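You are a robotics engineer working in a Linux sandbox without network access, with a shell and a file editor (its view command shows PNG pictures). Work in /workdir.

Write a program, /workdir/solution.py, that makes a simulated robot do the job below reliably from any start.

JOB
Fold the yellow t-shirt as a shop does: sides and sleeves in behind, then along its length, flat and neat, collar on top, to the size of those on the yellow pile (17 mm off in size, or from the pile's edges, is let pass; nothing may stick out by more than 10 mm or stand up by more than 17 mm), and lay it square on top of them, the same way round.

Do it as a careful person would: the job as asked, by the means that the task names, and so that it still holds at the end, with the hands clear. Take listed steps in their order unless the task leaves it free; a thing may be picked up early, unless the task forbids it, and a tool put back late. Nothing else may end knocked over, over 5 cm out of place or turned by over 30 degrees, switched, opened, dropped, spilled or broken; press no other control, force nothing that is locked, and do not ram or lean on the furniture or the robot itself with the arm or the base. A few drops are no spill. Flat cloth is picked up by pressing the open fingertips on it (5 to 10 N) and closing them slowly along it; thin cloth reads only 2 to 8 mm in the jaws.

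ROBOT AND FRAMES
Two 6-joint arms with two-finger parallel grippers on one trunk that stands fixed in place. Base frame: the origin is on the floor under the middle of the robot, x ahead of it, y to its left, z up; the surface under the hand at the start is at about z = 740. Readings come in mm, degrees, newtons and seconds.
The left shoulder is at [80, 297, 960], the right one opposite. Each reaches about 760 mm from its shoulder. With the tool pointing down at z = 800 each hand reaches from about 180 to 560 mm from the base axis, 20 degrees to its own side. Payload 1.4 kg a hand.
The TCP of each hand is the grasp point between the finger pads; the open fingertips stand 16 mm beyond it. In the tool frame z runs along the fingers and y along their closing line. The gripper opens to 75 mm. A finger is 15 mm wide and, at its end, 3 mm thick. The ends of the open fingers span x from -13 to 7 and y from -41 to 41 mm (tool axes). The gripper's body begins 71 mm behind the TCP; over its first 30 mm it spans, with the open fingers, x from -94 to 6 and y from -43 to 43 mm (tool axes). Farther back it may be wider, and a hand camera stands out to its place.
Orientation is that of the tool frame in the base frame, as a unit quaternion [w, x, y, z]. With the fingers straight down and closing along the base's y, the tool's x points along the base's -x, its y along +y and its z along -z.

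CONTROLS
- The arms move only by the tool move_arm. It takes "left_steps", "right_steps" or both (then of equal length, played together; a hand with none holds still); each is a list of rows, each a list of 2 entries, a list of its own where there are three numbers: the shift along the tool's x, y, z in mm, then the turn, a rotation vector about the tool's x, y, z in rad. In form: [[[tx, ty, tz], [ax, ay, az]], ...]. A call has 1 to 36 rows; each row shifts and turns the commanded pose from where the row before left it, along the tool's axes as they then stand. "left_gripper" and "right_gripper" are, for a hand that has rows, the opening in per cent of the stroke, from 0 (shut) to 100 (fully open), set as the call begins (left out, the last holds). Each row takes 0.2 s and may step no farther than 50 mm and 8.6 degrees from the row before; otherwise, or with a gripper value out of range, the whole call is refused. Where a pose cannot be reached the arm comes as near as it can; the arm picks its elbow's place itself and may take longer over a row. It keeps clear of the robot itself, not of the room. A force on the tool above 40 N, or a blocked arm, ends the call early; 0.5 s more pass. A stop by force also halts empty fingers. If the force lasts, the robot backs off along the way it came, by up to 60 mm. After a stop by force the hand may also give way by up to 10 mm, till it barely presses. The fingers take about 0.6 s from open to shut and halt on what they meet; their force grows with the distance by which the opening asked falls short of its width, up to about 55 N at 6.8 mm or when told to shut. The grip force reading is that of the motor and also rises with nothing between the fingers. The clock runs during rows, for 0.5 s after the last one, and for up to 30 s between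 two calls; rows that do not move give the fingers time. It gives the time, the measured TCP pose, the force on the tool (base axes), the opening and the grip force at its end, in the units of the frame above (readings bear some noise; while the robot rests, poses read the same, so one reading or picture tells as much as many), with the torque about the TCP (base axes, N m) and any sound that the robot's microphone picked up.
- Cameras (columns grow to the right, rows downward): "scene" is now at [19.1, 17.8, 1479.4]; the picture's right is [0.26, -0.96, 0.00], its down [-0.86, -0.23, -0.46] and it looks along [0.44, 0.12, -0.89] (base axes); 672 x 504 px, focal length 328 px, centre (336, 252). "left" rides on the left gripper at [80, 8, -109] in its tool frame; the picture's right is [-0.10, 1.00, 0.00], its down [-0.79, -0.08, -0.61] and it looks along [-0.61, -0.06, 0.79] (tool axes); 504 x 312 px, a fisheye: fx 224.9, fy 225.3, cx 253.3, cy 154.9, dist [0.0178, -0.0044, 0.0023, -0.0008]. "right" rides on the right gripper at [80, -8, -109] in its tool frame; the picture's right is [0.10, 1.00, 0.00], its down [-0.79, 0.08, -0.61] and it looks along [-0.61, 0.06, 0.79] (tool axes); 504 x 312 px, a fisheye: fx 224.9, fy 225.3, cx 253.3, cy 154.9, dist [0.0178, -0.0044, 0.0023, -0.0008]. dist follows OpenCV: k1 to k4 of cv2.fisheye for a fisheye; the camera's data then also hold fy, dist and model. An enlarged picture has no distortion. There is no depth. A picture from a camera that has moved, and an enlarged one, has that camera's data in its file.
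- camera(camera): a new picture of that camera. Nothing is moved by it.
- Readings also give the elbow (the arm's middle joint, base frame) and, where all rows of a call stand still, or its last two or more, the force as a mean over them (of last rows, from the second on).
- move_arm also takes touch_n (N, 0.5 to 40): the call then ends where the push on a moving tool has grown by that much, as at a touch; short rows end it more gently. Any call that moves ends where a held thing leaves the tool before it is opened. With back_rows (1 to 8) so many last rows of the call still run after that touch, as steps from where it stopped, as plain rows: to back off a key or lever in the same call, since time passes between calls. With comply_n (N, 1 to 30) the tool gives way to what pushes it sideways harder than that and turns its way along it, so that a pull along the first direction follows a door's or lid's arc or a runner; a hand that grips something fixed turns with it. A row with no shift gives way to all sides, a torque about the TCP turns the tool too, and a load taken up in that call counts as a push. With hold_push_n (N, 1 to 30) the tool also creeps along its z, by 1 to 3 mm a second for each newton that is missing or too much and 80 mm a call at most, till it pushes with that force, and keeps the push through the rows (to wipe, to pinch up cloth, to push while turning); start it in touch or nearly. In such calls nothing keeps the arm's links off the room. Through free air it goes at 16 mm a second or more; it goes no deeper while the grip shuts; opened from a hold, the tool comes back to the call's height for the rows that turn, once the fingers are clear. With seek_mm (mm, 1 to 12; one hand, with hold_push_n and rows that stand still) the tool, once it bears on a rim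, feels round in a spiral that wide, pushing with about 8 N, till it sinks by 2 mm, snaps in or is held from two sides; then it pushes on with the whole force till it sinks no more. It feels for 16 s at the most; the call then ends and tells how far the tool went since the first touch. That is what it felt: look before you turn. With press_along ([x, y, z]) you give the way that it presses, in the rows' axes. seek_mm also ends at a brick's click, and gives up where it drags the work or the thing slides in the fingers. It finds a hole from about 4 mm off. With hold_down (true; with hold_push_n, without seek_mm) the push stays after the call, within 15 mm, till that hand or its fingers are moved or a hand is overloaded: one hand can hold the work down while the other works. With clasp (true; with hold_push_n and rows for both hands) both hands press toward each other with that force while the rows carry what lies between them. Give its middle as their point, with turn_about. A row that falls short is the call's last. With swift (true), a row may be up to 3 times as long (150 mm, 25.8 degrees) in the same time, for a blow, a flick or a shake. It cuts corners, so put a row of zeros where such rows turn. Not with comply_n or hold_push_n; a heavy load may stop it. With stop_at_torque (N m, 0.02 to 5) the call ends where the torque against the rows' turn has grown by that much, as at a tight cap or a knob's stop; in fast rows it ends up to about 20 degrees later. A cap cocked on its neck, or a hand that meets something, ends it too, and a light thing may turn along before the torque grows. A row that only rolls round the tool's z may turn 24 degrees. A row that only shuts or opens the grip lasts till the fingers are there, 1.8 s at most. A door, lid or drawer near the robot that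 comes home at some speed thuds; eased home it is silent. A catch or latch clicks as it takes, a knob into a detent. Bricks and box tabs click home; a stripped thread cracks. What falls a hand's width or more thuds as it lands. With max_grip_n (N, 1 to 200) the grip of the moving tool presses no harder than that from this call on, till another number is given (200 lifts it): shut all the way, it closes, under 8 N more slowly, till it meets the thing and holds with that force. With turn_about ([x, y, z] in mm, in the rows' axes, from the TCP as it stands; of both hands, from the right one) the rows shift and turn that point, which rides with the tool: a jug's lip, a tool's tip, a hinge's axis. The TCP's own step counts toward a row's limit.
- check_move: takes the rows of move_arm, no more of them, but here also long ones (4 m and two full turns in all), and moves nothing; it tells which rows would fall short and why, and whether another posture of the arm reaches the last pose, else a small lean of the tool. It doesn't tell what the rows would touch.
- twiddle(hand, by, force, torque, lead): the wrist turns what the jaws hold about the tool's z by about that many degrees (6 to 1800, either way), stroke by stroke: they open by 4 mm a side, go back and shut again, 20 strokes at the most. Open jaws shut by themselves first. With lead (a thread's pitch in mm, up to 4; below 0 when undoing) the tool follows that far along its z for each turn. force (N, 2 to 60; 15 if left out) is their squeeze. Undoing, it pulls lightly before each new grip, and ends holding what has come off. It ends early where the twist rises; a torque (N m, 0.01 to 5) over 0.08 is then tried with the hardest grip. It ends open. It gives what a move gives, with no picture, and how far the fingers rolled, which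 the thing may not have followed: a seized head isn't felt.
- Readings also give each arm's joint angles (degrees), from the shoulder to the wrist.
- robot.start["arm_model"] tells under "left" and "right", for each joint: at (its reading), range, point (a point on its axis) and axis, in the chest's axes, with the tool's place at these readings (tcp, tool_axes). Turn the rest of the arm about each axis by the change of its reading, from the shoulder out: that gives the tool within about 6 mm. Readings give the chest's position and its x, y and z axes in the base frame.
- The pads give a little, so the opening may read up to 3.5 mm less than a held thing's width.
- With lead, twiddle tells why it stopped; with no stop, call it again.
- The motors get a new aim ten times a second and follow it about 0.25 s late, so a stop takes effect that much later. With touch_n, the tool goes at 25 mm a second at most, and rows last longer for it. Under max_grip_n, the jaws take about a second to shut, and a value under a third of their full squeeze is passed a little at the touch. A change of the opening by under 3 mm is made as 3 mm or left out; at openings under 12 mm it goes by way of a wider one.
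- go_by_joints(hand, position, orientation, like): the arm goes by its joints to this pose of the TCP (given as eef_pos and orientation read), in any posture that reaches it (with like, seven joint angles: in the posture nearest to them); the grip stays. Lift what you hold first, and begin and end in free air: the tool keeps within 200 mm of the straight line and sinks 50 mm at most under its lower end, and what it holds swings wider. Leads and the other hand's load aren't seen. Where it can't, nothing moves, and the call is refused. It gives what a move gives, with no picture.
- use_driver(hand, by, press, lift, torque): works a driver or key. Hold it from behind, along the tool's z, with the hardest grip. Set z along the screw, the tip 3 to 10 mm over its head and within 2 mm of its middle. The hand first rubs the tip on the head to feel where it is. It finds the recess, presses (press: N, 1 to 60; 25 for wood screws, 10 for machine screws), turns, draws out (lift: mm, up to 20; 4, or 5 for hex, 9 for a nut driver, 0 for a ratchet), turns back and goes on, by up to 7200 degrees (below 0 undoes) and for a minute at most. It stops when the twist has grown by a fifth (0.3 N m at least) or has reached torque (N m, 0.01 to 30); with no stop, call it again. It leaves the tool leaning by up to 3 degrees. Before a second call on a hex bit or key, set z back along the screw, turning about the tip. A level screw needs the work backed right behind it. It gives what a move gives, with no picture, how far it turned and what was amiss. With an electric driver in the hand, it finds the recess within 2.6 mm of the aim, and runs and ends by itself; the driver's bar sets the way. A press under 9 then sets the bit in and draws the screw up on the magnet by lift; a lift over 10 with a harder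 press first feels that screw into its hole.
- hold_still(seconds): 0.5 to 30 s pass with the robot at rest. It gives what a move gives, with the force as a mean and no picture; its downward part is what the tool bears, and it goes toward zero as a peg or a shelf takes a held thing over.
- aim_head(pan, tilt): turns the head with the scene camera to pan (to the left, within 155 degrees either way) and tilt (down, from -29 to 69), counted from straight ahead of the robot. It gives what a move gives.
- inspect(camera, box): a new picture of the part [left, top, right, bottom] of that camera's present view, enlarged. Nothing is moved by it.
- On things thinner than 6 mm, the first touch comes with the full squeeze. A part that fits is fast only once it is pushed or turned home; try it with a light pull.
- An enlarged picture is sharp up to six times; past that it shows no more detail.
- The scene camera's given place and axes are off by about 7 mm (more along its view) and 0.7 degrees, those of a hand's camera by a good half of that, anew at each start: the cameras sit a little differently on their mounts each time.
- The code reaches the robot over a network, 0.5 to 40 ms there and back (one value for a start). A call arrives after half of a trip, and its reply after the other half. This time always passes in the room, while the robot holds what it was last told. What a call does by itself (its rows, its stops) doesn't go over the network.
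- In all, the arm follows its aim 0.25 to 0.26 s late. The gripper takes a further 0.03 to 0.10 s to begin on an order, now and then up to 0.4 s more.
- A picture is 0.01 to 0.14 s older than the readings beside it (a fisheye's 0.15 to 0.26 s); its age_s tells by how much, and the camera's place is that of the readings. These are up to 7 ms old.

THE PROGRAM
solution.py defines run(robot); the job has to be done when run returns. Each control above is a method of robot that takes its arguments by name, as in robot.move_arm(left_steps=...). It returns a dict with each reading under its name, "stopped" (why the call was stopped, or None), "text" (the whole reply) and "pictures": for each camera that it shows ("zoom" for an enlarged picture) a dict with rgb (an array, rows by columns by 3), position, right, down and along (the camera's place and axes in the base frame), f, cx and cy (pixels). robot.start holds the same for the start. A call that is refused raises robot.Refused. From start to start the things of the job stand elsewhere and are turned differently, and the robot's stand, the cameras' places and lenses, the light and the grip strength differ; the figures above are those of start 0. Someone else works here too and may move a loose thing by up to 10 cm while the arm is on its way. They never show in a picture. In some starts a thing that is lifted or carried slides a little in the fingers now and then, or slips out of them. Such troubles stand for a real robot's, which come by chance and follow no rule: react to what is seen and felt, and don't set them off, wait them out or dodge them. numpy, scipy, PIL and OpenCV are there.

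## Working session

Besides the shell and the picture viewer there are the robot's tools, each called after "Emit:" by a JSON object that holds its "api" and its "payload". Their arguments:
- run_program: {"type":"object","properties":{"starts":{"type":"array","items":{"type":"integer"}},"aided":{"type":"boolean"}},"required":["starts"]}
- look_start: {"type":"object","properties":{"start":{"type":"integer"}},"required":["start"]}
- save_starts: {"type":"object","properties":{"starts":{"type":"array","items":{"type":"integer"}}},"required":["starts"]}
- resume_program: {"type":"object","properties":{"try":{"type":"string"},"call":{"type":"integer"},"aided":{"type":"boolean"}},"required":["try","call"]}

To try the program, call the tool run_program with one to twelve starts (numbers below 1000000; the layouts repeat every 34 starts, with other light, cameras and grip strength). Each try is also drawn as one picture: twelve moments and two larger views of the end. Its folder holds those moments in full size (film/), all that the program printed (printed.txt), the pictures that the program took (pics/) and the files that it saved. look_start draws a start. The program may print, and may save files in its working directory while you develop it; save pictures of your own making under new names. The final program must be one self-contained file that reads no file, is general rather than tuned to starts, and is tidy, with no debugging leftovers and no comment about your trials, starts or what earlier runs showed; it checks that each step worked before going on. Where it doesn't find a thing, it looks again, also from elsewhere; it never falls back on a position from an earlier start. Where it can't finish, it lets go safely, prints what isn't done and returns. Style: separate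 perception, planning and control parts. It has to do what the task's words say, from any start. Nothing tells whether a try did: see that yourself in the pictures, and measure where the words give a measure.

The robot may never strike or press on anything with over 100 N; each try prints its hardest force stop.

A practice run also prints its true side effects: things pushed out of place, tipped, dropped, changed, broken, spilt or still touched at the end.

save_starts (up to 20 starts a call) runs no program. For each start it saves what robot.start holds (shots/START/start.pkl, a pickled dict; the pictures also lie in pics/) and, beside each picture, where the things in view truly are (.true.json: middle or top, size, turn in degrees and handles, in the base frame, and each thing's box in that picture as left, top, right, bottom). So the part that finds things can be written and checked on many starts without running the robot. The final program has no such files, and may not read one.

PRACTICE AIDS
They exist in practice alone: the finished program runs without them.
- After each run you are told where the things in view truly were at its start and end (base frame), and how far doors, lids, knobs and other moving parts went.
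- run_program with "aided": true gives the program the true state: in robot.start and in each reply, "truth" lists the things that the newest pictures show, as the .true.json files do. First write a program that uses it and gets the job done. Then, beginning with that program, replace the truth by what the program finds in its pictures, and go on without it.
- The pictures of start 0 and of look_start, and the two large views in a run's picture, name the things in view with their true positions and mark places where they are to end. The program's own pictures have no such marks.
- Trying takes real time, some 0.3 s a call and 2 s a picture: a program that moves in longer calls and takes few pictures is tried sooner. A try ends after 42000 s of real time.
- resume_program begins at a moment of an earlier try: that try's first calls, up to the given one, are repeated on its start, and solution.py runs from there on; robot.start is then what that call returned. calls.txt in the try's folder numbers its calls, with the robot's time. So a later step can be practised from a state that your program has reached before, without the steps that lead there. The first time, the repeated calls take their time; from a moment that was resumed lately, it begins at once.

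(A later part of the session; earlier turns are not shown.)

```bash
cd /workdir/dev; ls; wc -l *.py; cat job6.py; cat p14.py
```

```text
base.py
coll.pkl
ctl.py
ctl0.py
ctl1.py
dbg.py
fake.py
fit1.py
fit2.py
fit3.py
fit4.py
fit5.py
fit6.py
fit7.py
fit8.py
fit9.py
head.py
job0.py
job1.py
job2.py
job3.py
job4.py
job5.py
job6.py
kin.py
kin0.py
kin1.py
mk.sh
p10.py
p11.py
p12.py
p13.py
p14.py
p2.py
p3.py
p4.py
p5.py
p6.py
p7.py
p8.py
p9.py
p9a.py
per.py
per2.py
probe1.py
reach.py
t1.py
t10.py
t11.py
t12.py
t13.py
t14.py
t15.py
t16.py
t17.py
t18.py
t19.py
t2.py
t20.py
t21.py
t22.py
t23.py
t24.py
t25.py
t26.py
t27.py
t28.py
t3.py
t4.py
t5.py
t6.py
t7.py
t8.py
t9.py
tops.py
viz.py
zs.py
    49 base.py
   298 ctl.py
    78 ctl0.py
   280 ctl1.py
    24 dbg.py
    53 fake.py
    25 fit1.py
    26 fit2.py
    22 fit3.py
    14 fit4.py
    21 fit5.py
    30 fit6.py
    23 fit7.py
    18 fit8.py
    22 fit9.py
     9 head.py
   124 job0.py
   182 job1.py
   264 job2.py
    90 job3.py
    90 job4.py
    87 job5.py
   145 job6.py
   192 kin.py
   143 kin0.py
   186 kin1.py
    58 p10.py
    73 p11.py
    64 p12.py
    19 p13.py
    74 p14.py
    21 p2.py
    22 p3.py
    23 p4.py
   137 p5.py
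    41 p6.py
    26 p7.py
    38 p8.py
    51 p9.py
    18 p9a.py
   358 per.py
    57 per2.py
    20 probe1.py
    17 reach.py
    19 t1.py
    16 t10.py
    15 t11.py
    16 t12.py
    13 t13.py
    16 t14.py
    12 t15.py
    18 t16.py
    19 t17.py
    15 t18.py
    15 t19.py
    21 t2.py
    29 t20.py
    29 t21.py
    29 t22.py
    28 t23.py
    16 t24.py
    16 t25.py
    11 t26.py
    10 t27.py
    23 t28.py
    19 t3.py
    22 t4.py
     8 t5.py
    10 t6.py
    26 t7.py
     6 t8.py
    11 t9.py
    15 tops.py
    54 viz.py
    11 zs.py
  4180 total

def left_reach(limit=650):
    def miss(at, angle):
        grip = at + 70j * np.exp(1j * np.radians(angle))
        beyond = [np.abs(grip - (60 + 300j)) - limit, 320 - np.real(at), 2 * (-16 - angle), 2 * (angle - 22)]
        return 3 * np.sqrt(sum(np.maximum(b, 0) ** 2 for b in beyond))
    return miss

class Job6(Job5):
    def press(self, goals, harder=0, load=7.0, learn=True):
        m = self.m; todo = goals
        for depth in (2, 7, 12, 17):
            m.glide([{h: g.but(-UP * depth) for h, g in todo.items()}], step=12)
            todo = {h: g for h, g in todo.items() if m.arms[h].force[2] < 5 and m.arms[h].tip[2] - g.tip[2] + depth < 5}
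            if not todo: break
        m.bear({h: load + harder for h in goals})
        weak = {h: load + harder for h in goals if m.arms[h].force[2] < 0.8 * load}
        if weak: note(f"  weak {list(weak)}"); m.bear(weak)
        state(m, f"press {depth}", goals)
        for h, g in goals.items():
            arm = m.arms[h]
            if learn and abs(arm.tip[2] - g.tip[2]) < 14:
                arm.learn_touch(max(g.tip[2] + 1, TABLE_Z + (arm.opening / 2 + 3) * abs(np.sin(np.radians(g.tilt)))), 2.5)
    def pinch(self, goals, field, opening=40, z=CLOTH_Z):
        m = self.m
        m.travel({h: g.but(UP * 70) for h, g in goals.items()}, opening)
        if field is not None: self.calibrate(goals, field, z)
        m.glide([{h: g.but(UP * 26) for h, g in goals.items()}], step=15)
        todo = dict(goals)
        for attempt in range(3):
            self.press(todo, 2 * attempt)
            m.grip(todo, 0, max_grip_n=40)
            note("  landed " + str({h: ((m.arms[h].tip - goals[h].tip).round(1), m.arms[h].opening, m.arms[h].force[2]) for h in todo}))
            todo = {h: g for h, g in todo.items() if not 0.8 < m.arms[h].opening < 12}
            if not todo: return True
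            note("  MISSED " + str(list(todo)))
            m.grip(todo, opening + 6 * attempt + 6)
            m.glide([{h: g.but(UP * 22) for h, g in todo.items()}], step=15)
        return False
    def slide(self, S, T, field, load, drag):
        m = self.m
        frames = [between(S, T, s, s) for s in np.linspace(0, 1, 7)]
        spots = {"left": (130, -40), "right": (385, 40)}; heading = {"left": (5, -25), "right": (70, 45)}
        def goals(i, stretch=0.0, z={"left": 744, "right": 744}):
            return {h: Goal(np.r_[frames[i].at(spots[h][0] - SIDE[h] * stretch, spots[h][1]), z[h]], np.interp(i, (0, 6), heading[h]), 12 + 8 * (h == "left") * i / 6, slack=0.1) for h in HANDS}
        g = goals(0)
        m.travel({h: x.but(UP * 70) for h, x in g.items()}, 22)
        self.calibrate(g, field, 746)
        m.glide([{h: x.but(UP * 32) for h, x in g.items()}], step=15)
        self.press(g, load=load, learn=False)
        spots = {h: S.local(m.arms[h].tip[:2]) for h in g}; z = {h: m.arms[h].tip[2] for h in g}
        for h, x in goals(0, 0, z).items(): m.arms[h].goal = x
        for part in ((1, 2, 3), (4, 5, 6)):
            way = {h: goals(part[-1])[h].tip - goals(part[0] - 1)[h].tip for h in g}
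            forces = {h: load * (drag * w / np.linalg.norm(w) - UP) for h, w in way.items()}
            m.glide([goals(i, 5, z) for i in part], step=22, forces=forces); state(m, "slid")
        m.glide([{h: m.arms[h].chain.goal(m.arms[h].q, m.arms[h].goal.heading).but(UP * d, slack=0.3) for h in g} for d in (3, 60)], step=22)
    def fold_length(self, S, end, corners, field, high, length=225, inside=32, opening=44, tilt=7):
        m = self.m
        g = {h: Goal(above(S.at(corners[h][0] - inside + opening / 2, corners[h][1]), 3), wrap(S.angle + 90 * SIDE[h]), {"left": 32, "right": 26}[h], tilt * SIDE[h], slack=0.02, floor=TABLE_Z + 36 * (h == "right")) for h in HANDS}
        self.pinch(g, field, opening, 746)
        note(f"  corners {corners} got { {h: S.local(m.arms[h].tip[:2]) for h in g} }")
        held = np.mean([corners[h][0] for h in g]) - inside
        def pair(F, u, z, spread=4, slack=0.3, lean=0):
            return {h: replace(g[h], tip=above(F.at(u + corners[h][0] - inside - held, corners[h][1] - SIDE[h] * spread), z), slack=slack, tilt=lean * SIDE[h]) for h in HANDS}
        back = held + (min(S.at(held, corners[h][1])[0] for h in g) - 215) / -S.u[0]
        m.glide([pair(S, held + 24, 30, 1, lean=tilt), pair(S, held + 34, 150, lean=tilt), pair(S, back, 185, lean=tilt)], step=22)
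        state(m, "towed")
        tow = back - held + 95
        guess = Frame(S.at(tow, 0), S.angle)
        view = View([self.zoom(rect(guess, -90, 260, 160))], 746)
        keep("t", view, guess, u=(-90, 300), v=(-160, 160))
        mask = view.blob(rect(guess, 0, 90, 70))
        H = guess
        if mask is not None:
            hem = np.median(end_edge(view, mask, guess, -1, (-60, 60))[1])
            sides = [np.median(side_edge(view, mask, guess, s, (hem + 15, hem + 70))[1]) for s in (1, -1)]
            note(f"  hem at {hem} sides {sides}")
            if abs(hem) < 60: H = Frame(guess.at(hem, np.mean(sides) if abs(sides[0] - sides[1] - 180) < 20 else 0), S.angle)
        fold = end - length; r = held - fold
        last = np.sqrt(r ** 2 - (high - 25) ** 2)
        m.glide([pair(H, fold + 40, 178), pair(H, fold - 40, 165), pair(H, fold - 0.62 * r, max(125, high + 30)), pair(H, fold - 0.9 * last, max(80, high + 12)), pair(H, fold - last, high)], step=22)
        self.release({h: np.r_[-S.u * 10 - S.v * SIDE[h] * 12, 45] for h in g}, 68)
        return Frame(H.at(fold, 0), wrap(S.angle + 180))
    def profile(self, K, u=110):
        m = self.m
        g = Goal(above(K.at(u, 175), 40), K.angle - 90, 42, slack=0.3)
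        m.travel({"left": g.but(UP * 60)}, 75); m.glide([{"left": g}])
        self.robot.inspect(camera="left", box=[82, 20, 422, 230])
        m.glide([{"left": g.but(UP * 80)}])
    def side_pinch(self, hands, K, at, edges, field, tilt, scoop, opening=52, outside=10):
        m = self.m; half = opening / 2 * np.cos(np.radians(tilt))
        g = {h: Goal(above(K.at(at, edges[h] + SIDE[h] * (outside - half)), (opening / 2 + 3) * np.sin(np.radians(tilt))), K.angle, 14, -tilt * SIDE[h]) for h in hands}
        m.travel({h: x.but(UP * 80) for h, x in g.items()}, opening)
        self.calibrate(g, field, 752)
        m.glide([{h: x.but(UP * 42) for h, x in g.items()}], step=15)
        self.press(g, learn=False)
        for h in g: m.arms[h].goal = replace(g[h], tip=m.arms[h].tip)
        m.glide([{h: m.arms[h].goal.but(np.r_[-K.v * SIDE[h] * scoop, 0.7 * (TABLE_Z + 2 - g[h].tip[2])]) for h in g}], step=scoop / 4, opening=0, rest=3, forces={h: -UP * 7 for h in g})
        state(m, "shut", hands)
        got = {h: K.local(m.arms[h].tip[:2]) for h in g}; note(f"  got {got} edges {edges} at {at}")
        return got
    def survey(self, Q, at, tilt):
        m = self.m
        g = {h: Goal(above(Q.at(at, SIDE[h] * 68), 125), Q.angle, 14, -tilt * SIDE[h], slack=0.4) for h in HANDS}
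        m.travel(g, 40); before = {h: m.arms[h].tip for h in g}
        self.calibrate(g, self.view.grid.distance(self.view.grid.fill(Q.at(*FOLDED.T))), PILE_Z - 3)
        note(f"  survey { {h: (m.arms[h].tip - before[h]).round(1) for h in g} }")
        return {h: (m.arms[h].errors.copy(), m.arms[h].doubt.copy()) for h in g}
    def carry(self, K, length, at, edges, Q, field, tilt0, scoop, tilt):
        m = self.m
        known = self.survey(Q, at, tilt)
        got = self.side_pinch(HANDS, K, at, edges, field, tilt0, scoop)
        half = np.clip((got["left"][1] - got["right"][1]) / 2 + 3, 58, 76); mid = (got["left"][1] + got["right"][1]) / 2
        def pair(F, u, z, share=1.0, v=0.0, slack=0.3, out=0.0):
            return {h: Goal(above(F.at(u, v + SIDE[h] * (half + out)), z), F.angle, 14, -SIDE[h] * (tilt0 + (tilt - tilt0) * share), slack=slack, floor=TABLE_Z + 36) for h in HANDS}
        T = centred(Q.at(108, 0), Q.angle, length); up = 42
        top, ahead = 130 + 1.2 * (at - 105), 0.9 * (at - 105)
        m.glide([pair(K, at, 35, 0.4, mid), pair(K, at - ahead, top)], step=25)
        state(m, "hung"); self.zoom(rect(K, -60, 300, 180), 820)
        before = {h: m.arms[h].tip for h in HANDS}
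        for h in HANDS: m.arms[h]._accept(*known[h])
        note(f"  switch { {h: (m.arms[h].tip - before[h]).round(1) for h in HANDS} }")
        m.glide([pair(T, at - ahead, top)], step=25)
        state(m, "over"); self.zoom(rect(T, -60, 300, 180), 820)
        m.glide([pair(T, at - ahead, top - 25), pair(T, at - 0.3 * ahead, up + 45), pair(T, at, up + 18)], step=18)
        self.zoom(rect(T, -60, 300, 180), 790); state(m, "laid")
        m.grip(HANDS, 24)
        m.glide([pair(T, at, up + 36, out=24), pair(T, at, up + 100, out=55, slack=0.8)], step=18)
    def drag(self, K, length, at, edges, Q, field, top):
        m = self.m; h = "right"
        got = self.side_pinch([h], K, at, edges, field, 14, 14)
        T = centred(Q.at(108, 0), Q.angle, length)
        def goal(F, v, z, tilt, u=at): return {h: Goal(above(F.at(u, v), z), F.angle, 14, tilt, slack=0.4, floor=TABLE_Z + 36)}
        if top > 180: route = [goal(K, -50, 50, 20), goal(K, 0, 140, 15), goal(K, 30, top, 10), goal(T, 55, top, 10)]; then = [goal(T, 55, top - 30, 15), goal(T, 15, 165, 25)]
        else: route = [goal(K, -60, 50, 20), goal(K, -40, top, 25), goal(T, 170, top, 25), goal(T, 80, top + 10, 25)]; then = [goal(T, -15, top + 10, 30)]
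        m.glide(route, step=25); state(m, "over", [h]); self.zoom(rect(T, -60, 300, 260), 800)
        m.glide(then + [goal(T, -45, 105, 35), goal(T, -62, 60, 40)], step=20); state(m, "laid", [h]); self.zoom(rect(T, -60, 300, 200), 790)
        m.grip([h], 30)
        m.glide([goal(T, -72, 85, 40), goal(T, -110, 140, 40)], step=18)
    def pat(self, Q, u):
        m = self.m
        g = {"right": Goal(above(Q.at(u, 0), 55), Q.angle, 12, slack=0.1)}
        m.travel({"right": g["right"].but(UP * 70)}, 70); m.glide([{"right": g["right"].but(UP * 30)}])
        self.press(g, load=9, learn=False); m.glide([{"right": g["right"].but(UP * 80)}])

def run(robot):
    J = Job6(robot); m = J.m
    view = J.look(); F, share = find_flat_shirt(view)
    home, share = find_pile(view, F.at(*OUTLINE.T)); Q = home
    def shape_of(F, outline, name):
        view = J.look(rect(F, -60, 500, 300)); mask = view.blob(rect(F, 0, 400)) & (view.grid.fill(rect(Q, -20, 235, 112)) == 0)
        s = Shape(view.contour(mask), F, outline)
        note(f"{name}: shift {F.local(s.frame.origin)} {s.frame.angle - F.angle:.1f} share {s.share:.2f} strain {s.strain:.1f}")
        keep(name, view, s.frame, [s.at(*along_outline(outline, 10).T)])
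        return s, mask, view.grid.distance(mask)
    def measure(F, length, z, name):
        view = J.look(rect(F, -60, length + 60, 200), z); mask = view.blob(rect(F, 0, length - 30)) & (view.grid.fill(rect(Q, -20, 235, 112)) == 0)
        S = square_up(view, mask, F, length)
        (ul, vl), (ur, vr) = side_edge(view, mask, S, 1, (10, length - 35)), side_edge(view, mask, S, -1, (10, length - 35))
        ev, eu = end_edge(view, mask, S, 1, (-85, 85)); end = np.percentile(eu, 95); k = len(vl) // 9
        note(f"{name}: at {S.origin} {S.angle:.1f} shift {F.local(S.origin)} {S.angle - F.angle:.1f} left {vl[::k]} right {vr[::k]} end {end:.0f} {eu[::17]}")
        keep(name, view, S, [rect(S, 0, length)], z=z, u=(-40, length + 30), v=(-150, 150))
        return S, end, {"left": (ul, vl), "right": (ur, vr), "end": (ev, eu)}, view.grid.distance(mask)
    def pile(Q, other):
        J.look(rect(Q, -120, 350, 220))
        Q, share = find_pile(J.view, other); note(f"PILE {Q.at(108, 0)} {Q.angle:.1f} share {share:.2f}"); return Q
    load, drag = [(5, 0.3), (7, 0.3), (5, 0.6), (7, 0.6)][VAR % 4]
    high3, tilt3 = [48, 66][VAR // 2 % 2], [7, 7, 2][VAR % 3]
    tilt0, scoop, at, tilt = [12, 20][VAR % 2], [10, 22][VAR // 2 % 2], [108, 135, 122][VAR % 3], [40, 40, 28][VAR // 3 % 3]
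    note(f"VARIANT load {load} drag {drag} high3 {high3} tilt3 {tilt3} tilt0 {tilt0} scoop {scoop} at {at} tilt {tilt}")
    s, mask, field = shape_of(F, OUTLINE, "0")
    T = centred((490, 165), -88, 432)
    J.turn(s, T, field)
    s, mask, field = shape_of(T, OUTLINE, "1")
    hem, shoulder = 91, 98
    G = centred((478, 125), -92, 432)
    J.flip(s, G, hem, shoulder, field, taut=16)
    s, mask, field = shape_of(G, half_outline(hem, shoulder), "2")
    F = s.frame
    u, v = side_edge(J.view, mask, F, 1, (10, 400)); line = line_fit(u, v); note(f"  far edge {v[::43]}")
    J.fold_over(s, [F.at(u, np.polyval(line, u) - w) for u, w in ((0, 179), (400, 191))], field, 50)
    S, end, edges, field = measure(F, 430, 746, "3")
    S = Frame(S.origin, wrap(S.angle))
    T = centred((507, 40), -177, 432)
    J.slide(S, T, field, load, drag)
    guess = T if len(os.environ.get("FAKE", "")) else None
    if guess is None:
        view = J.look(rect(T, -100, 520, 330), 746); mask = view.blob(rect(between(S, T, .7, .7), 100, 330))
        guess = match_outline(view.grid, mask - 0.5, np.array([(0, 90), (425, 90), (425, -90), (0, -90)], float), range(-200, -80, 4))
    S, end, edges, field = measure(guess, 430, 746, "4")
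    if abs(wrap(S.angle - T.angle)) > 18 or np.linalg.norm(S.at(400, 0) - T.at(400, 0)) > 60:
        note("SLIDE FAILED"); Job5.turn_strip(J, S, centred((480, 60), -172, 432), field)
        S, end, edges, field = measure(T, 430, 746, "4b")
    corners = {}
    for h, name in (("left", "right"), ("right", "left")):
        v = np.median(edges[name][1][-35:-5]) + 17 * SIDE[h]; corners[h] = (float(np.interp(v, *edges["end"])), float(v))
    K = J.fold_length(S, end, corners, field, high3, tilt=tilt3)
    K, end, edges, field = measure(K, 225, 754, "5")
    J.profile(K)
    packet = rect(K, 0, 225, 100)
    home = Q = pile(Q, packet)
    grips = {h: float(np.interp(at if VAR < 9 else 115, *edges[h])) for h in HANDS}
    if VAR < 9:
        for attempt in range(3):
            if left_reach(672)(complex(*Q.at(108, 0)), Q.angle) < 20: break
            plan = plan_push(m.chains["right"], Q, left_reach(645))
            if plan is None: break
            Q = pile(J.push(Q, *plan), packet)
        J.carry(K, end, at, grips, Q, field, tilt0, scoop, tilt)
    else:
        J.drag(K, end, 115, grips, Q, field, 215 if VAR == 10 else 125)
    view = J.look(rect(Q, -100, 330, 200), 790)
    keep("6", view, Q, [rect(Q, -6, 223)], z=795, u=(-60, 280), v=(-150, 150))
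    if VAR % 2:
        J.pat(Q, 18)
        view = J.look(rect(Q, -100, 330, 200), 790)
        keep("7", view, Q, [rect(Q, -6, 223)], z=795, u=(-60, 280), v=(-150, 150))
    state(m, "end")
```

```bash
cd /workdir/dev; cat job2.py; cat job5.py
```

```text
PARK = {"left": Goal(np.array([150.0, 540, 1000]), 70, 10, slack=1), "right": Goal(np.array([90.0, -540, 1000]), -82, 10, slack=1)}
def above(xy, z=0.0): return np.r_[xy, TABLE_Z + z]
def wrap(degrees): return (degrees + 180) % 360 - 180
def between(a, b, shift, turn, length=432):
    mid = a.at(length / 2, 0) + shift * (b.at(length / 2, 0) - a.at(length / 2, 0))
    return centred(mid, a.angle + turn * (b.angle - a.angle), length)
def half_outline(hem, shoulder):
    """face down, with the flap on the +v side folded in"""
    return np.vstack([[(0, hem), (418, shoulder)], OUTLINE[OUTLINE[:, 1] < 80][:-1], [(0, -164.5)]])

PILE_HALF = np.array([108.0, 91.0])
PILE_RADIUS = 80.0

@dataclass
class Push:
    """A steady push on an edge of the pile (0 to 3), off its middle by the offset. The fields may be arrays."""
    edge: int
    length: float
    offset: float

    def slide(self, middle, angle, share=1.0):
        """The pile's middle (as a complex number) and angle after this share of the push; it slides along an arc."""
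        done = self.length * share
        turn = -self.offset / PILE_RADIUS ** 2 * done
        return (middle + np.exp(1j * (np.radians(angle + 90 * self.edge) + turn / 2)) * done * np.sinc(turn / 2 / np.pi),
                angle + np.degrees(turn))

    def contact(self, middle, angle, share, back=0.0):
        """Where the fingertips then are, and the way that they push (complex numbers)."""
        middle, angle = self.slide(middle, angle, share)
        way = np.exp(1j * np.radians(angle + 90 * self.edge))
        return middle + way * (1j * self.offset - PILE_HALF[self.edge % 2] - 9 - back), way

    def roomy(self, middle, angle, base, nearer):
        """Whether a hand that doesn't lean over the pile has the reach and the room for it, roughly."""
        fine = np.abs(self.offset) < PILE_HALF[1 - self.edge % 2] - 36
        for share, back in ((0.0, PUSH_START), (1.0, 0)):
            tip, way = self.contact(middle, angle, share, back)
            reach, bent = np.abs(tip - base), way / (tip - base) * np.abs(tip - base)
            fine = fine & (reach < 485 + 100 * np.maximum(bent.real, 0) + 80 * np.abs(bent.imag)) & (reach > 190)
            for corner in (tip - way * (130 + 55j), tip - way * (130 - 55j)):
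                fine = fine & ((corner.real > PLATE[1, 0] + 10) | (np.abs(corner.imag) > PLATE[1, 1] + 10))
        end = self.slide(middle, angle)[0]
        return fine & (np.real(end) > np.minimum(np.real(middle), 340) - nearer) & (np.imag(end) < -235)

    def goal(self, frame, stance, share, back=0.0, z=9.0):
        """The hand's goal; its stance is forehand (1) or backhand (-1), and a tilt."""
        middle = complex(*frame.at(PILE_HALF[0], 0))
        tip, _ = self.contact(middle, frame.angle, share, back)
        heading = wrap(frame.angle + 90 * (self.edge + 1 - stance[0])) + self.slide(middle, frame.angle, share)[1] - frame.angle
        return Goal(above((tip.real, tip.imag), z), heading, 26 * stance[0], stance[1], slack=0.05)

    def stance(self, chain, frame):
        """The best stance in which the hand doesn't lean over the pile, or None."""
        rated = []
        for side in (1, -1):
            start = self.goal(frame, (side, 0), 0)
            outward = np.sign((start.tip - chain.points[0])[:2] @ direction(start.heading + 90))
            for tilt in (0, 11, 22):
                q, least = None, 90.0
                for share, back in ((0, PUSH_START), (0.5, 0), (1, 0)):
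                    goal = self.goal(frame, (side, outward * tilt), share, back)
                    q, _ = chain.solve(goal, q)
                    got = chain.goal(q, goal.heading)
                    fits = np.linalg.norm(got.tip - goal.tip) < 2 and abs(got.tilt - goal.tilt) < 5 and abs(got.heading - goal.heading) < 7
                    least = min(least, got.lean * side if fits else -90)
                rated.append((min(least, 18) - 0.7 * tilt, least, (side, outward * tilt)))
                if least > 10: break
        return max((r for r in rated if r[1] > -4), default=[None])[-1]

PUSH_START = 22.0
def plan_push(chain, frame, miss, nearer=10):
    """The first of the one or two pushes that best bring the miss down, with its stance; None if none is worth it."""
    options = Push(*(a.ravel() for a in np.meshgrid(np.arange(4), np.r_[20:100:11, 112:330:16], np.linspace(-70, 70, 15))))
    effort = 8 + 0.05 * options.length + 6 * (options.edge % 2 == 0)
    base, middle = complex(*chain.points[0, :2]), complex(*frame.at(PILE_HALF[0], 0))
    first = np.nonzero(options.roomy(middle, frame.angle, base, nearer))[0]
    halfway = [a[first, None] for a in options.slide(middle, frame.angle)]
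    then = np.where(options.roomy(*halfway, base, nearer), effort + miss(*options.slide(*halfway)), np.inf).min(1)
    cost = effort[first] + np.minimum(miss(*halfway)[:, 0], then + 12)
    for i in np.argsort(cost)[:40]:
        if cost[i] > miss(middle, frame.angle) - 8:
            break
        push = Push(*(a[first[i]] for a in astuple(options)))
        stance = push.stance(chain, frame)
        if stance:
            return push, stance
    return None

def tow_legs(S, got, held, length, Q, top=320, hem_u=185):
    lean = {"left": 35, "right": 0}
    middle = np.mean([got[h][0] for h in got])
    def pair(xy, angle, z, slack=0.5):
        F = Frame(xy, angle)
        return {h: Goal(above(F.at(got[h][0] - middle, got[h][1] + 3 * np.sign(got[h][1])), z), angle + 90, lean[h], slack=slack) for h in HANDS}
    up, back = PILE_Z - TABLE_Z, Q.angle - 180
    tow = hem_u - (held - top) - 30
    entry = Q.at(265, 45)
    start = S.at(middle, 0)
    rest = held - hem_u
    end = 224 - (length - held) - 4
    return [[pair(start - S.u * 8, S.angle, 50), pair(start + 0.25 * (entry - start) - S.u * 40, S.angle, 200),
             pair(entry, S.angle + 0.7 * (back - S.angle), up + top), pair(Q.at(210, 0), back, up + top)],
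            [pair(Q.at(tow, 0), back, up + top)], [pair(Q.at(-8, 0), back, up + rest)],
            [pair(Q.at(end * np.sin(a) - 8 * np.cos(a), 0), back, up + 30 + (rest - 30) * np.cos(a) * (1 - 0.1 * np.sin(2 * a))) for a in np.radians([20, 40, 60, 78, 90])]]

class Job:
    def __init__(self, robot):
        self.robot, self.m = robot, Motion(robot)
        robot.aim_head(pan=-10, tilt=60)
        self.scene = None
    def zoom(self, poly, z=750):
        px = self.scene.project(np.c_[poly, np.full(len(poly), z)])
        mid, half = (px.max(0) + px.min(0)) / 2, ((px.max(0) - px.min(0)) / 2 / (4, 3)).max() * np.array([4, 3])
        half = np.minimum(half, (336, 252)); mid = np.clip(mid, half, (672, 504) - half)
        r = self.robot.inspect(camera="scene", box=[int(x) for x in np.r_[mid - half, mid + half]])
        for t in r.get("truth", []):
            if "own_corners" in t: note(f"  TRUTH top {t['top_z']} own {t['own_corners']} neck {t.get('neck')} corners {t['corners']}".replace(".0", ""))
            elif "folded" in t["name"]: note(f"  SLAB {t['centre']} {t['yaw'] + 90} tilt {t['tilt']}".replace(".0", ""))
        return Camera(r["pictures"]["zoom"])
    def look(self, poly=None, z=CLOTH_Z):
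        self.m.travel(PARK)
        if poly is None:
            self.scene = Camera(self.robot.camera(camera="scene")["pictures"]["scene"])
        self.view = View([self.scene] if poly is None else [self.zoom(poly)], z)
        return self.view
    def calibrate(self, hands, field, z=CLOTH_Z):
        for h in hands:
            cam = Camera(self.robot.camera(camera=h)["pictures"][h]); a = self.m.arms[h]
            a.learn_fingers(cam); a.learn_place(cam, self.view.grid, field, z)
    def cost(self, hand, goals):
        q, total = None, 0.0
        for goal in goals:
            q, miss = self.m.chains[hand].solve(goal, q); total += miss
        return total
    def best(self, hand, ways):
        costs = [self.cost(hand, way) for way in ways]; note(f"  costs {hand} {np.round(costs).astype(int)}")
        return ways[int(np.argmin(costs))]
    def press(self, goals, harder=0):
        m = self.m
        out = {h: (g.tip - m.chains[h].points[0]) * (1, 1, 0) for h, g in goals.items()}
        reach = {h: np.linalg.norm(o) for h, o in out.items()}
        down = {h: -UP - out[h] / reach[h] * 0.004 * max(reach[h] - 470, 0) for h in goals}
        depth = {h: np.interp(reach[h], (200, 350, 560), (8, 13, 17)) + harder for h in goals}
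        m.glide([goals, {h: g.but(down[h] * depth[h]) for h, g in goals.items()}], step=12)
        for _ in range(2):
            more = {h: depth[h] - (m.arms[h].tip[2] - m.arms[h].goal.tip[2]) for h in goals}
            more = {h: m.arms[h].goal.but(down[h] * d) for h, d in more.items() if d > 4}
            if more: note("  deeper " + str(list(more))); m.glide([more], step=12)
        state(m, "press", goals)
    def pinch(self, goals, field, opening=40, z=CLOTH_Z):
        m = self.m
        m.travel({h: g.but(UP * 70) for h, g in goals.items()}, opening)
        if field is not None: self.calibrate(goals, field, z)
        m.glide([{h: g.but(UP * 28) for h, g in goals.items()}], step=15)
        todo = dict(goals)
        for attempt in range(3):
            self.press(todo, 2 * attempt)
            m.grip(todo, 0, max_grip_n=40)
            note("  landed " + str({h: ((m.arms[h].tip - goals[h].tip).round(1), m.arms[h].opening) for h in todo}))
            todo = {h: g for h, g in todo.items() if m.arms[h].opening < 0.8}
            if not todo: return True
            note("  MISSED " + str(list(todo)))
            m.glide([{h: g.but(UP * 22) for h, g in todo.items()}], step=15)
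            m.grip(todo, opening + 10 * attempt + 10)
        return False
    def release(self, ways, opening=40, sweep=None):
        m = self.m
        state(m, "laid", ways)
        m.grip(ways, opening)
        route = [{h: m.arms[h].goal.but(sweep[h] * s + UP * sweep[h][2] * (1 - s)) for h in ways} for s in (0.15, 1)] if sweep else [{h: m.arms[h].goal for h in ways}]
        m.glide(route[:2 * bool(sweep)] + [{h: route[-1][h].but(w, slack=0.5) for h, w in ways.items()}], step=20)
    def turn(self, shape, F1, field):
        m = self.m; F0 = shape.frame
        frames = [between(F0, F1, min(1, 1.8 * s), s) for s in np.linspace(0, 1, 7)]
        def way(heading, uv, lean):
            return [Goal(above(F.at(*uv), 10 if i else 2), heading + F.angle - F0.angle, lean, slack=0.6 if i else 0) for i, F in enumerate(frames)]
        chosen = {}
        for h, holds, lean in (("left", [(30, 135)], 5), ("right", [(362, -165), (325, -205), (280, -185), (230, -135)], 20)):
            for hold in holds:
                uv = F0.local(shape.at(*hold))
                chosen[h] = self.best(h, [way(x, uv, lean)[::3] for x in range(-60, 141, 20)])
                if self.cost(h, chosen[h]) < 25: break
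            note(f"  hold {h} {hold} heading {chosen[h][0].heading}")
        self.pinch({h: w[0] for h, w in chosen.items()}, field)
        ways = {h: way(w[0].heading, F0.local(m.arms[h].tip[:2]), w[0].lean) for h, w in chosen.items()}
        m.glide([{h: w[0].but(UP * 10) for h, w in ways.items()}] + [{h: w[i] for h, w in ways.items()} for i in range(1, len(frames))], step=25)
        self.release({h: UP * 55 for h in ways})
    def flip(self, shape, G, hem, shoulder, field, taut=10, top=340):
        m = self.m; F = shape.frame
        spots = {"left": (26, -hem), "right": (394, -shoulder)}
        g = {h: Goal(above(shape.at(*spots[h]), 2), F.angle + 180, 12) for h in HANDS}
        self.pinch(g, field)
        span = np.linalg.norm((m.arms["left"].tip - m.arms["right"].tip)[:2]) + taut
        end = {"left": np.array([26, hem * 0.96]), "right": np.array([26 + span, shoulder * 0.97])}
        def line(back, z, slack=1.0):
            return {h: Goal(above(G.at(end[h][0], end[h][1] - back), z), G.angle + 180, 12, slack=slack) for h in HANDS}
        first = {h: g[h].but(np.r_[F.v * 20, 60], slack=.5) for h in HANDS}
        m.glide([first, line(335, top)], step=35)
        state(m, "top"); self.zoom(rect(G, -60, 500, 330), 900)
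        m.glide([line(250, 235), line(45, 38), line(0, 14, .5)], step=25)
        self.release({h: np.r_[G.v * 12, 55] for h in g})
    def fold_over(self, shape, edge, field, margin=20, sweep_z=12, opening=36):
        """fold the near flap over so that its edge comes to v = edge(u)"""
        m = self.m; F = shape.frame
        inside = {"left": 30, "right": margin}
        rim = {"left": (16, -164.5), "right": (329, -255)}
        g = {h: Goal(above(shape.at(*rim[h]) + F.v * (inside[h] - opening / 2), 2), F.angle + 180, 8) for h in HANDS}
        self.pinch(g, field, opening)
        got = {h: F.local(m.arms[h].tip[:2]) for h in g}; note(f"  got {got}")
        def arc(a, z=None):
            goals = {}
            for h in HANDS:
                u = got[h][0]; r = edge(u) - got[h][1]
                v = edge(u) - r * np.cos(a) - {"left": 14, "right": 16}[h] * a / np.pi
                goals[h] = replace(g[h], tip=above(F.at(u, v), z if z is not None else 8 + 0.8 * r * np.sin(a) + 22 * a / np.pi), slack=.4)
            return goals
        m.glide([arc(a) for a in np.radians([25, 55, 90, 125, 155, 175])] + [arc(np.pi, 18)], step=22)
        self.release({h: np.r_[F.v * 12, 50] for h in g}, 24, {"left": np.r_[F.v * 30, -5], "right": np.r_[F.v * 50, sweep_z - 18]})
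    def push(self, Q, push, stance):
        m = self.m; arm = m.arms["right"]
        middle, angle = push.slide(complex(*Q.at(108, 0)), Q.angle)
        note(f"  push {push.edge} {push.length:.0f} {push.offset:.0f} stance {stance[0]} {stance[1]:.0f} from {Q.at(108, 0)} {Q.angle:.1f} to {middle:.0f} {angle:.1f}")
        opening = np.interp(abs(stance[1]), (0, 11, 22), (60, 44, 28)); opening = min(opening, 2 * (PILE_HALF[1 - push.edge % 2] - 14 - abs(push.offset)))
        rise = (opening / 2 + 3) * abs(np.sin(np.radians(stance[1])))
        start = push.goal(Q, stance, 0, PUSH_START, rise)
        m.travel({"right": start.but(UP * 85)}, opening)
        m.glide([{"right": start.but(UP * 28)}], step=20)
        self.press({"right": start}, -3, learn=False)
        if arm.tip[2] > start.tip[2] + 18:
            note("  BLOCKED"); m.glide([{"right": start.but(UP * 90)}]); return Q
        arm.learn_touch(start.tip[2])
        m.glide([{"right": start.but(UP * 6)}] + [{"right": push.goal(Q, stance, s, 0, rise + 7)} for s in np.linspace(0, 1, int(push.length / 20) + 2)], step=16)
        state(m, "pushed", ["right"])
        m.glide([{"right": push.goal(Q, stance, 1, 22, 16)}, {"right": push.goal(Q, stance, 1, 40, 95).but(slack=0.5)}], step=25)
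        return centred((middle.real, middle.imag), angle, 216)
    def tow_fold(self, S, length, corners, Q, field, inside=26, top=320, hem_u=185, sweep_z=26, opening=40):
        m = self.m
        lean = {"left": 35, "right": 0}
        g = {h: Goal(above(S.at(corners[h][0] - inside + opening / 2, corners[h][1]), 2), S.angle + 90, lean[h], slack=0.05) for h in HANDS}
        self.pinch(g, field, opening, 748)
        got = {h: S.local(m.arms[h].tip[:2]) for h in g}; note(f"  got {got}")
        held = np.mean([corners[h][0] for h in g]) - inside + 4
        for name, leg in zip(("lifted", "towed", "stood", "turned"), tow_legs(S, got, held, length, Q, top, hem_u)):
            m.glide(leg, step=23); state(m, name); self.zoom(rect(Q, -100, 450, 260), 830)
        self.release({h: np.r_[Q.u * 12, 50] for h in g}, 26, {h: np.r_[Q.u * 45, sweep_z - 30] for h in g})

def near(middle, angle, room=(0, 0, 0), pull=0.0):
    def miss(at, turned):
        off = np.abs([np.real(at) - middle[0], np.imag(at) - middle[1], 2 * (turned - angle)])
        return np.sqrt(sum(np.maximum(o - r, 0) ** 2 for o, r in zip(off, np.array(room) * (1, 1, 2)))) + pull * np.sqrt((off ** 2).sum(0))
    return miss

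def workplace(strip):
    """How far a place of the pile is from one where both hands can lay the strip on it."""
    def miss(at, angle):
        corner = at + np.exp(1j * np.radians(angle)) * complex(*PILE_HALF)
        local = np.abs((corner - complex(*strip.at(215, 0))) / complex(*strip.u) + 0j)
        corner = (corner - complex(*strip.at(215, 0))) / complex(*strip.u)
        gap = np.hypot(np.maximum(np.abs(corner.real) - 215, 0), np.maximum(np.abs(corner.imag) - 95, 0))
        beyond = [305 - np.real(at), np.real(at) - 450, -265 - np.imag(at), 2 * (3 - angle), 2 * (angle - 28), 2 * (62 - gap)]
        return np.sqrt(sum(np.maximum(b, 0) ** 2 for b in beyond)) + 0.12 * np.hypot(np.abs(at - (375 - 240j)), 3 * (angle - 18))
    return miss

SIDE = {"left": 1, "right": -1}
class Job5(Job):
    def fold_over(self, shape, line, field, high, opening=42, inside=28):
        """line: two points on the fold line"""
        m = self.m; F = shape.frame
        L = Frame(line[0], bearing(line[1] - line[0]))
        rim = {"left": (16, -164.5), "right": (322, -251)}
        held = {h: L.local(shape.at(*rim[h]) + F.v * inside) for h in HANDS}
        g = {h: Goal(above(L.at(held[h][0], held[h][1] - opening / 2), 2), F.angle + 180, 8) for h in HANDS}
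        self.pinch(g, field, opening)
        note(f"  held {held} got { {h: L.local(m.arms[h].tip[:2]) for h in g} }")
        ends = {"left": 24, "right": high}
        def arc(share):
            goals = {}
            for h in HANDS:
                r = -held[h][1]; a = share * (np.pi - np.arcsin((ends[h] - 18) / r))
                z = ends[h] if share == 1 else max(8 + 10 * share + (0.8 + 0.2 * share ** 3) * r * np.sin(a), ends[h] + 5 if share > 0.5 else 0)
                goals[h] = replace(g[h], tip=above(L.at(held[h][0], -r * np.cos(a) - 3 * share - opening / 2 * (1 - share) ** 3), z), slack=.4)
            return goals
        m.glide([arc(s) for s in (0.14, 0.32, 0.52, 0.72, 0.88, 1)], step=22)
        state(m, "laid")
        m._call({h: [[[0, 0, 0], [0, 0, 0]]] for h in HANDS}, None, left_gripper=66, right_gripper=90)
        m.glide([{h: m.arms[h].goal.but(np.r_[F.v * 12, 50], slack=0.5) for h in HANDS}], step=20)
    def turn_strip(self, S, T, field):
        m = self.m
        frames = [between(S, T, s, s) for s in np.linspace(0, 1, 7)]
        def way(heading, uv, lean):
            return [Goal(above(F.at(*uv), 12 if i else 2), heading + F.angle - S.angle, lean, slack=0.6 if i else 0) for i, F in enumerate(frames)]
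        chosen = {"left": way(wrap(S.angle + 100), (105, 0), 8), "right": way(wrap(S.angle + 180), (396, 0), 8)}
        note(f"  turn costs { {h: round(self.cost(h, w)) for h, w in chosen.items()} }")
        self.pinch({h: w[0] for h, w in chosen.items()}, field, 30, 746)
        ways = {h: way(w[0].heading, S.local(m.arms[h].tip[:2]) + (-5 * SIDE[h], 0), w[0].lean) for h, w in chosen.items()}
        m.glide([{h: w[0].but(UP * 10) for h, w in ways.items()}] + [{h: w[i] for h, w in ways.items()} for i in range(1, len(frames))], step=25)
        self.release({h: UP * 55 for h in ways}, 44)
    def fold_length(self, S, end, corners, field, high, length=225, inside=32, opening=44):
        m = self.m
        g = {h: Goal(above(S.at(corners[h][0] - inside + opening / 2, corners[h][1]), 2), wrap(S.angle + 90 * SIDE[h]), 25, slack=0.02, floor=TABLE_Z + 36) for h in HANDS}
        self.pinch(g, field, opening, 746)
        note(f"  corners {corners} got { {h: S.local(m.arms[h].tip[:2]) for h in g} }")
        held = np.mean([corners[h][0] for h in g]) - inside
        def pair(F, u, z, spread=4, slack=0.3):
            return {h: replace(g[h], tip=above(F.at(u + corners[h][0] - inside - held, corners[h][1] - SIDE[h] * spread), z), slack=slack) for h in HANDS}
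        back = held + (min(S.at(held, corners[h][1])[0] for h in g) - 215) / -S.u[0]
        m.glide([pair(S, held + 24, 30, 1), pair(S, held + 30, 150), pair(S, back, 185)], step=22)
        state(m, "towed")
        tow = back - held + 95
        guess = Frame(S.at(tow, 0), S.angle)
        view = View([self.zoom(rect(guess, -90, 260, 160))], 746)
        keep("t", view, guess, u=(-90, 300), v=(-160, 160))
        mask = view.blob(rect(guess, 0, 90, 70))
        H = guess
        if mask is not None:
            hem = np.median(end_edge(view, mask, guess, -1, (-60, 60))[1])
            sides = [np.median(side_edge(view, mask, guess, s, (hem + 15, hem + 70))[1]) for s in (1, -1)]
            note(f"  hem at {hem} sides {sides}")
            if abs(hem) < 60: H = Frame(guess.at(hem, np.mean(sides) if abs(sides[0] - sides[1] - 176) < 25 else 0), S.angle)
        fold = end - length; r = held - fold
        last = np.sqrt(r ** 2 - (high - 25) ** 2)
        m.glide([pair(H, fold + 40, 178), pair(H, fold - 40, 165), pair(H, fold - 0.62 * r, max(125, high + 30)), pair(H, fold - 0.9 * last, max(80, high + 12)), pair(H, fold - last, high)], step=22)
        self.zoom(rect(H, -60, 300, 180))
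        self.release({h: np.r_[-S.u * 10 - S.v * SIDE[h] * 12, 45] for h in g}, 68)
        return Frame(H.at(fold, 0), wrap(S.angle + 180))
    def carry(self, K, length, at, edges, Q, field, land, pitch, scoop, opening=50, inside=10):
        m = self.m
        g = {h: Goal(above(K.at(at, edges[h] - SIDE[h] * inside), 5), K.angle, 12, -10 * SIDE[h]) for h in HANDS}
        m.travel({h: x.but(UP * 75) for h, x in g.items()}, opening)
        self.calibrate(g, field, 752)
        m.glide([{h: x.but(UP * 40) for h, x in g.items()}], step=15)
        self.press(g)
        m.glide([{h: m.arms[h].goal.but(np.r_[-K.v * SIDE[h] * scoop, 0]) for h in g}], step=scoop / 4, opening=0, rest=3)
        state(m, "shut")
        got = {h: K.local(m.arms[h].tip[:2]) for h in g}; note(f"  got {got} edges {edges} at {at}")
        span = {h: SIDE[h] * edges[h] - inside - min(scoop + 4, opening / 2 - 7) for h in g}
        def pair(F, u, z, lean=0, slack=0.6, share=1.0):
            return {h: Goal(above(F.at(u, (1 - share) * got[h][1] + share * SIDE[h] * span[h]), z), F.angle, 12 + lean, -SIDE[h] * (10 + 10 * share), slack=slack, floor=TABLE_Z + 36) for h in HANDS}
        T = centred(Q.at(108, 0), Q.angle, length); up = PILE_Z - TABLE_Z
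        top = at + up + 25
        m.glide([pair(K, at - 4, 40, 0.2 * pitch, share=0.5), pair(K, 0.72 * at, 0.7 * at, 0.7 * pitch), pair(K, 0.4 * at, at + 10, pitch), pair(K, 0.4 * at, top, pitch)], step=25)
        state(m, "hung"); self.zoom(rect(K, -100, 300, 200), 850)
        m.glide([pair(T, land, top, pitch)], step=25)
        state(m, "over"); self.zoom(rect(T, -100, 300, 200), 850)
        m.glide([pair(T, land, up + at - 5, pitch), pair(T, land + 0.45 * (at - land), up + 0.78 * at, 0.8 * pitch)], step=20)
        self.zoom(rect(T, -100, 300, 200), 820)
        m.glide([pair(T, at - 20, up + 0.42 * at, 0.4 * pitch), pair(T, at - 2, up + 32, 0), pair(T, at, up + 18, 0, 0.4)], step=20)
        self.zoom(rect(T, -100, 300, 200), 790)
        self.release({h: np.r_[T.v * SIDE[h] * 12, 55] for h in HANDS}, opening + 12)
```

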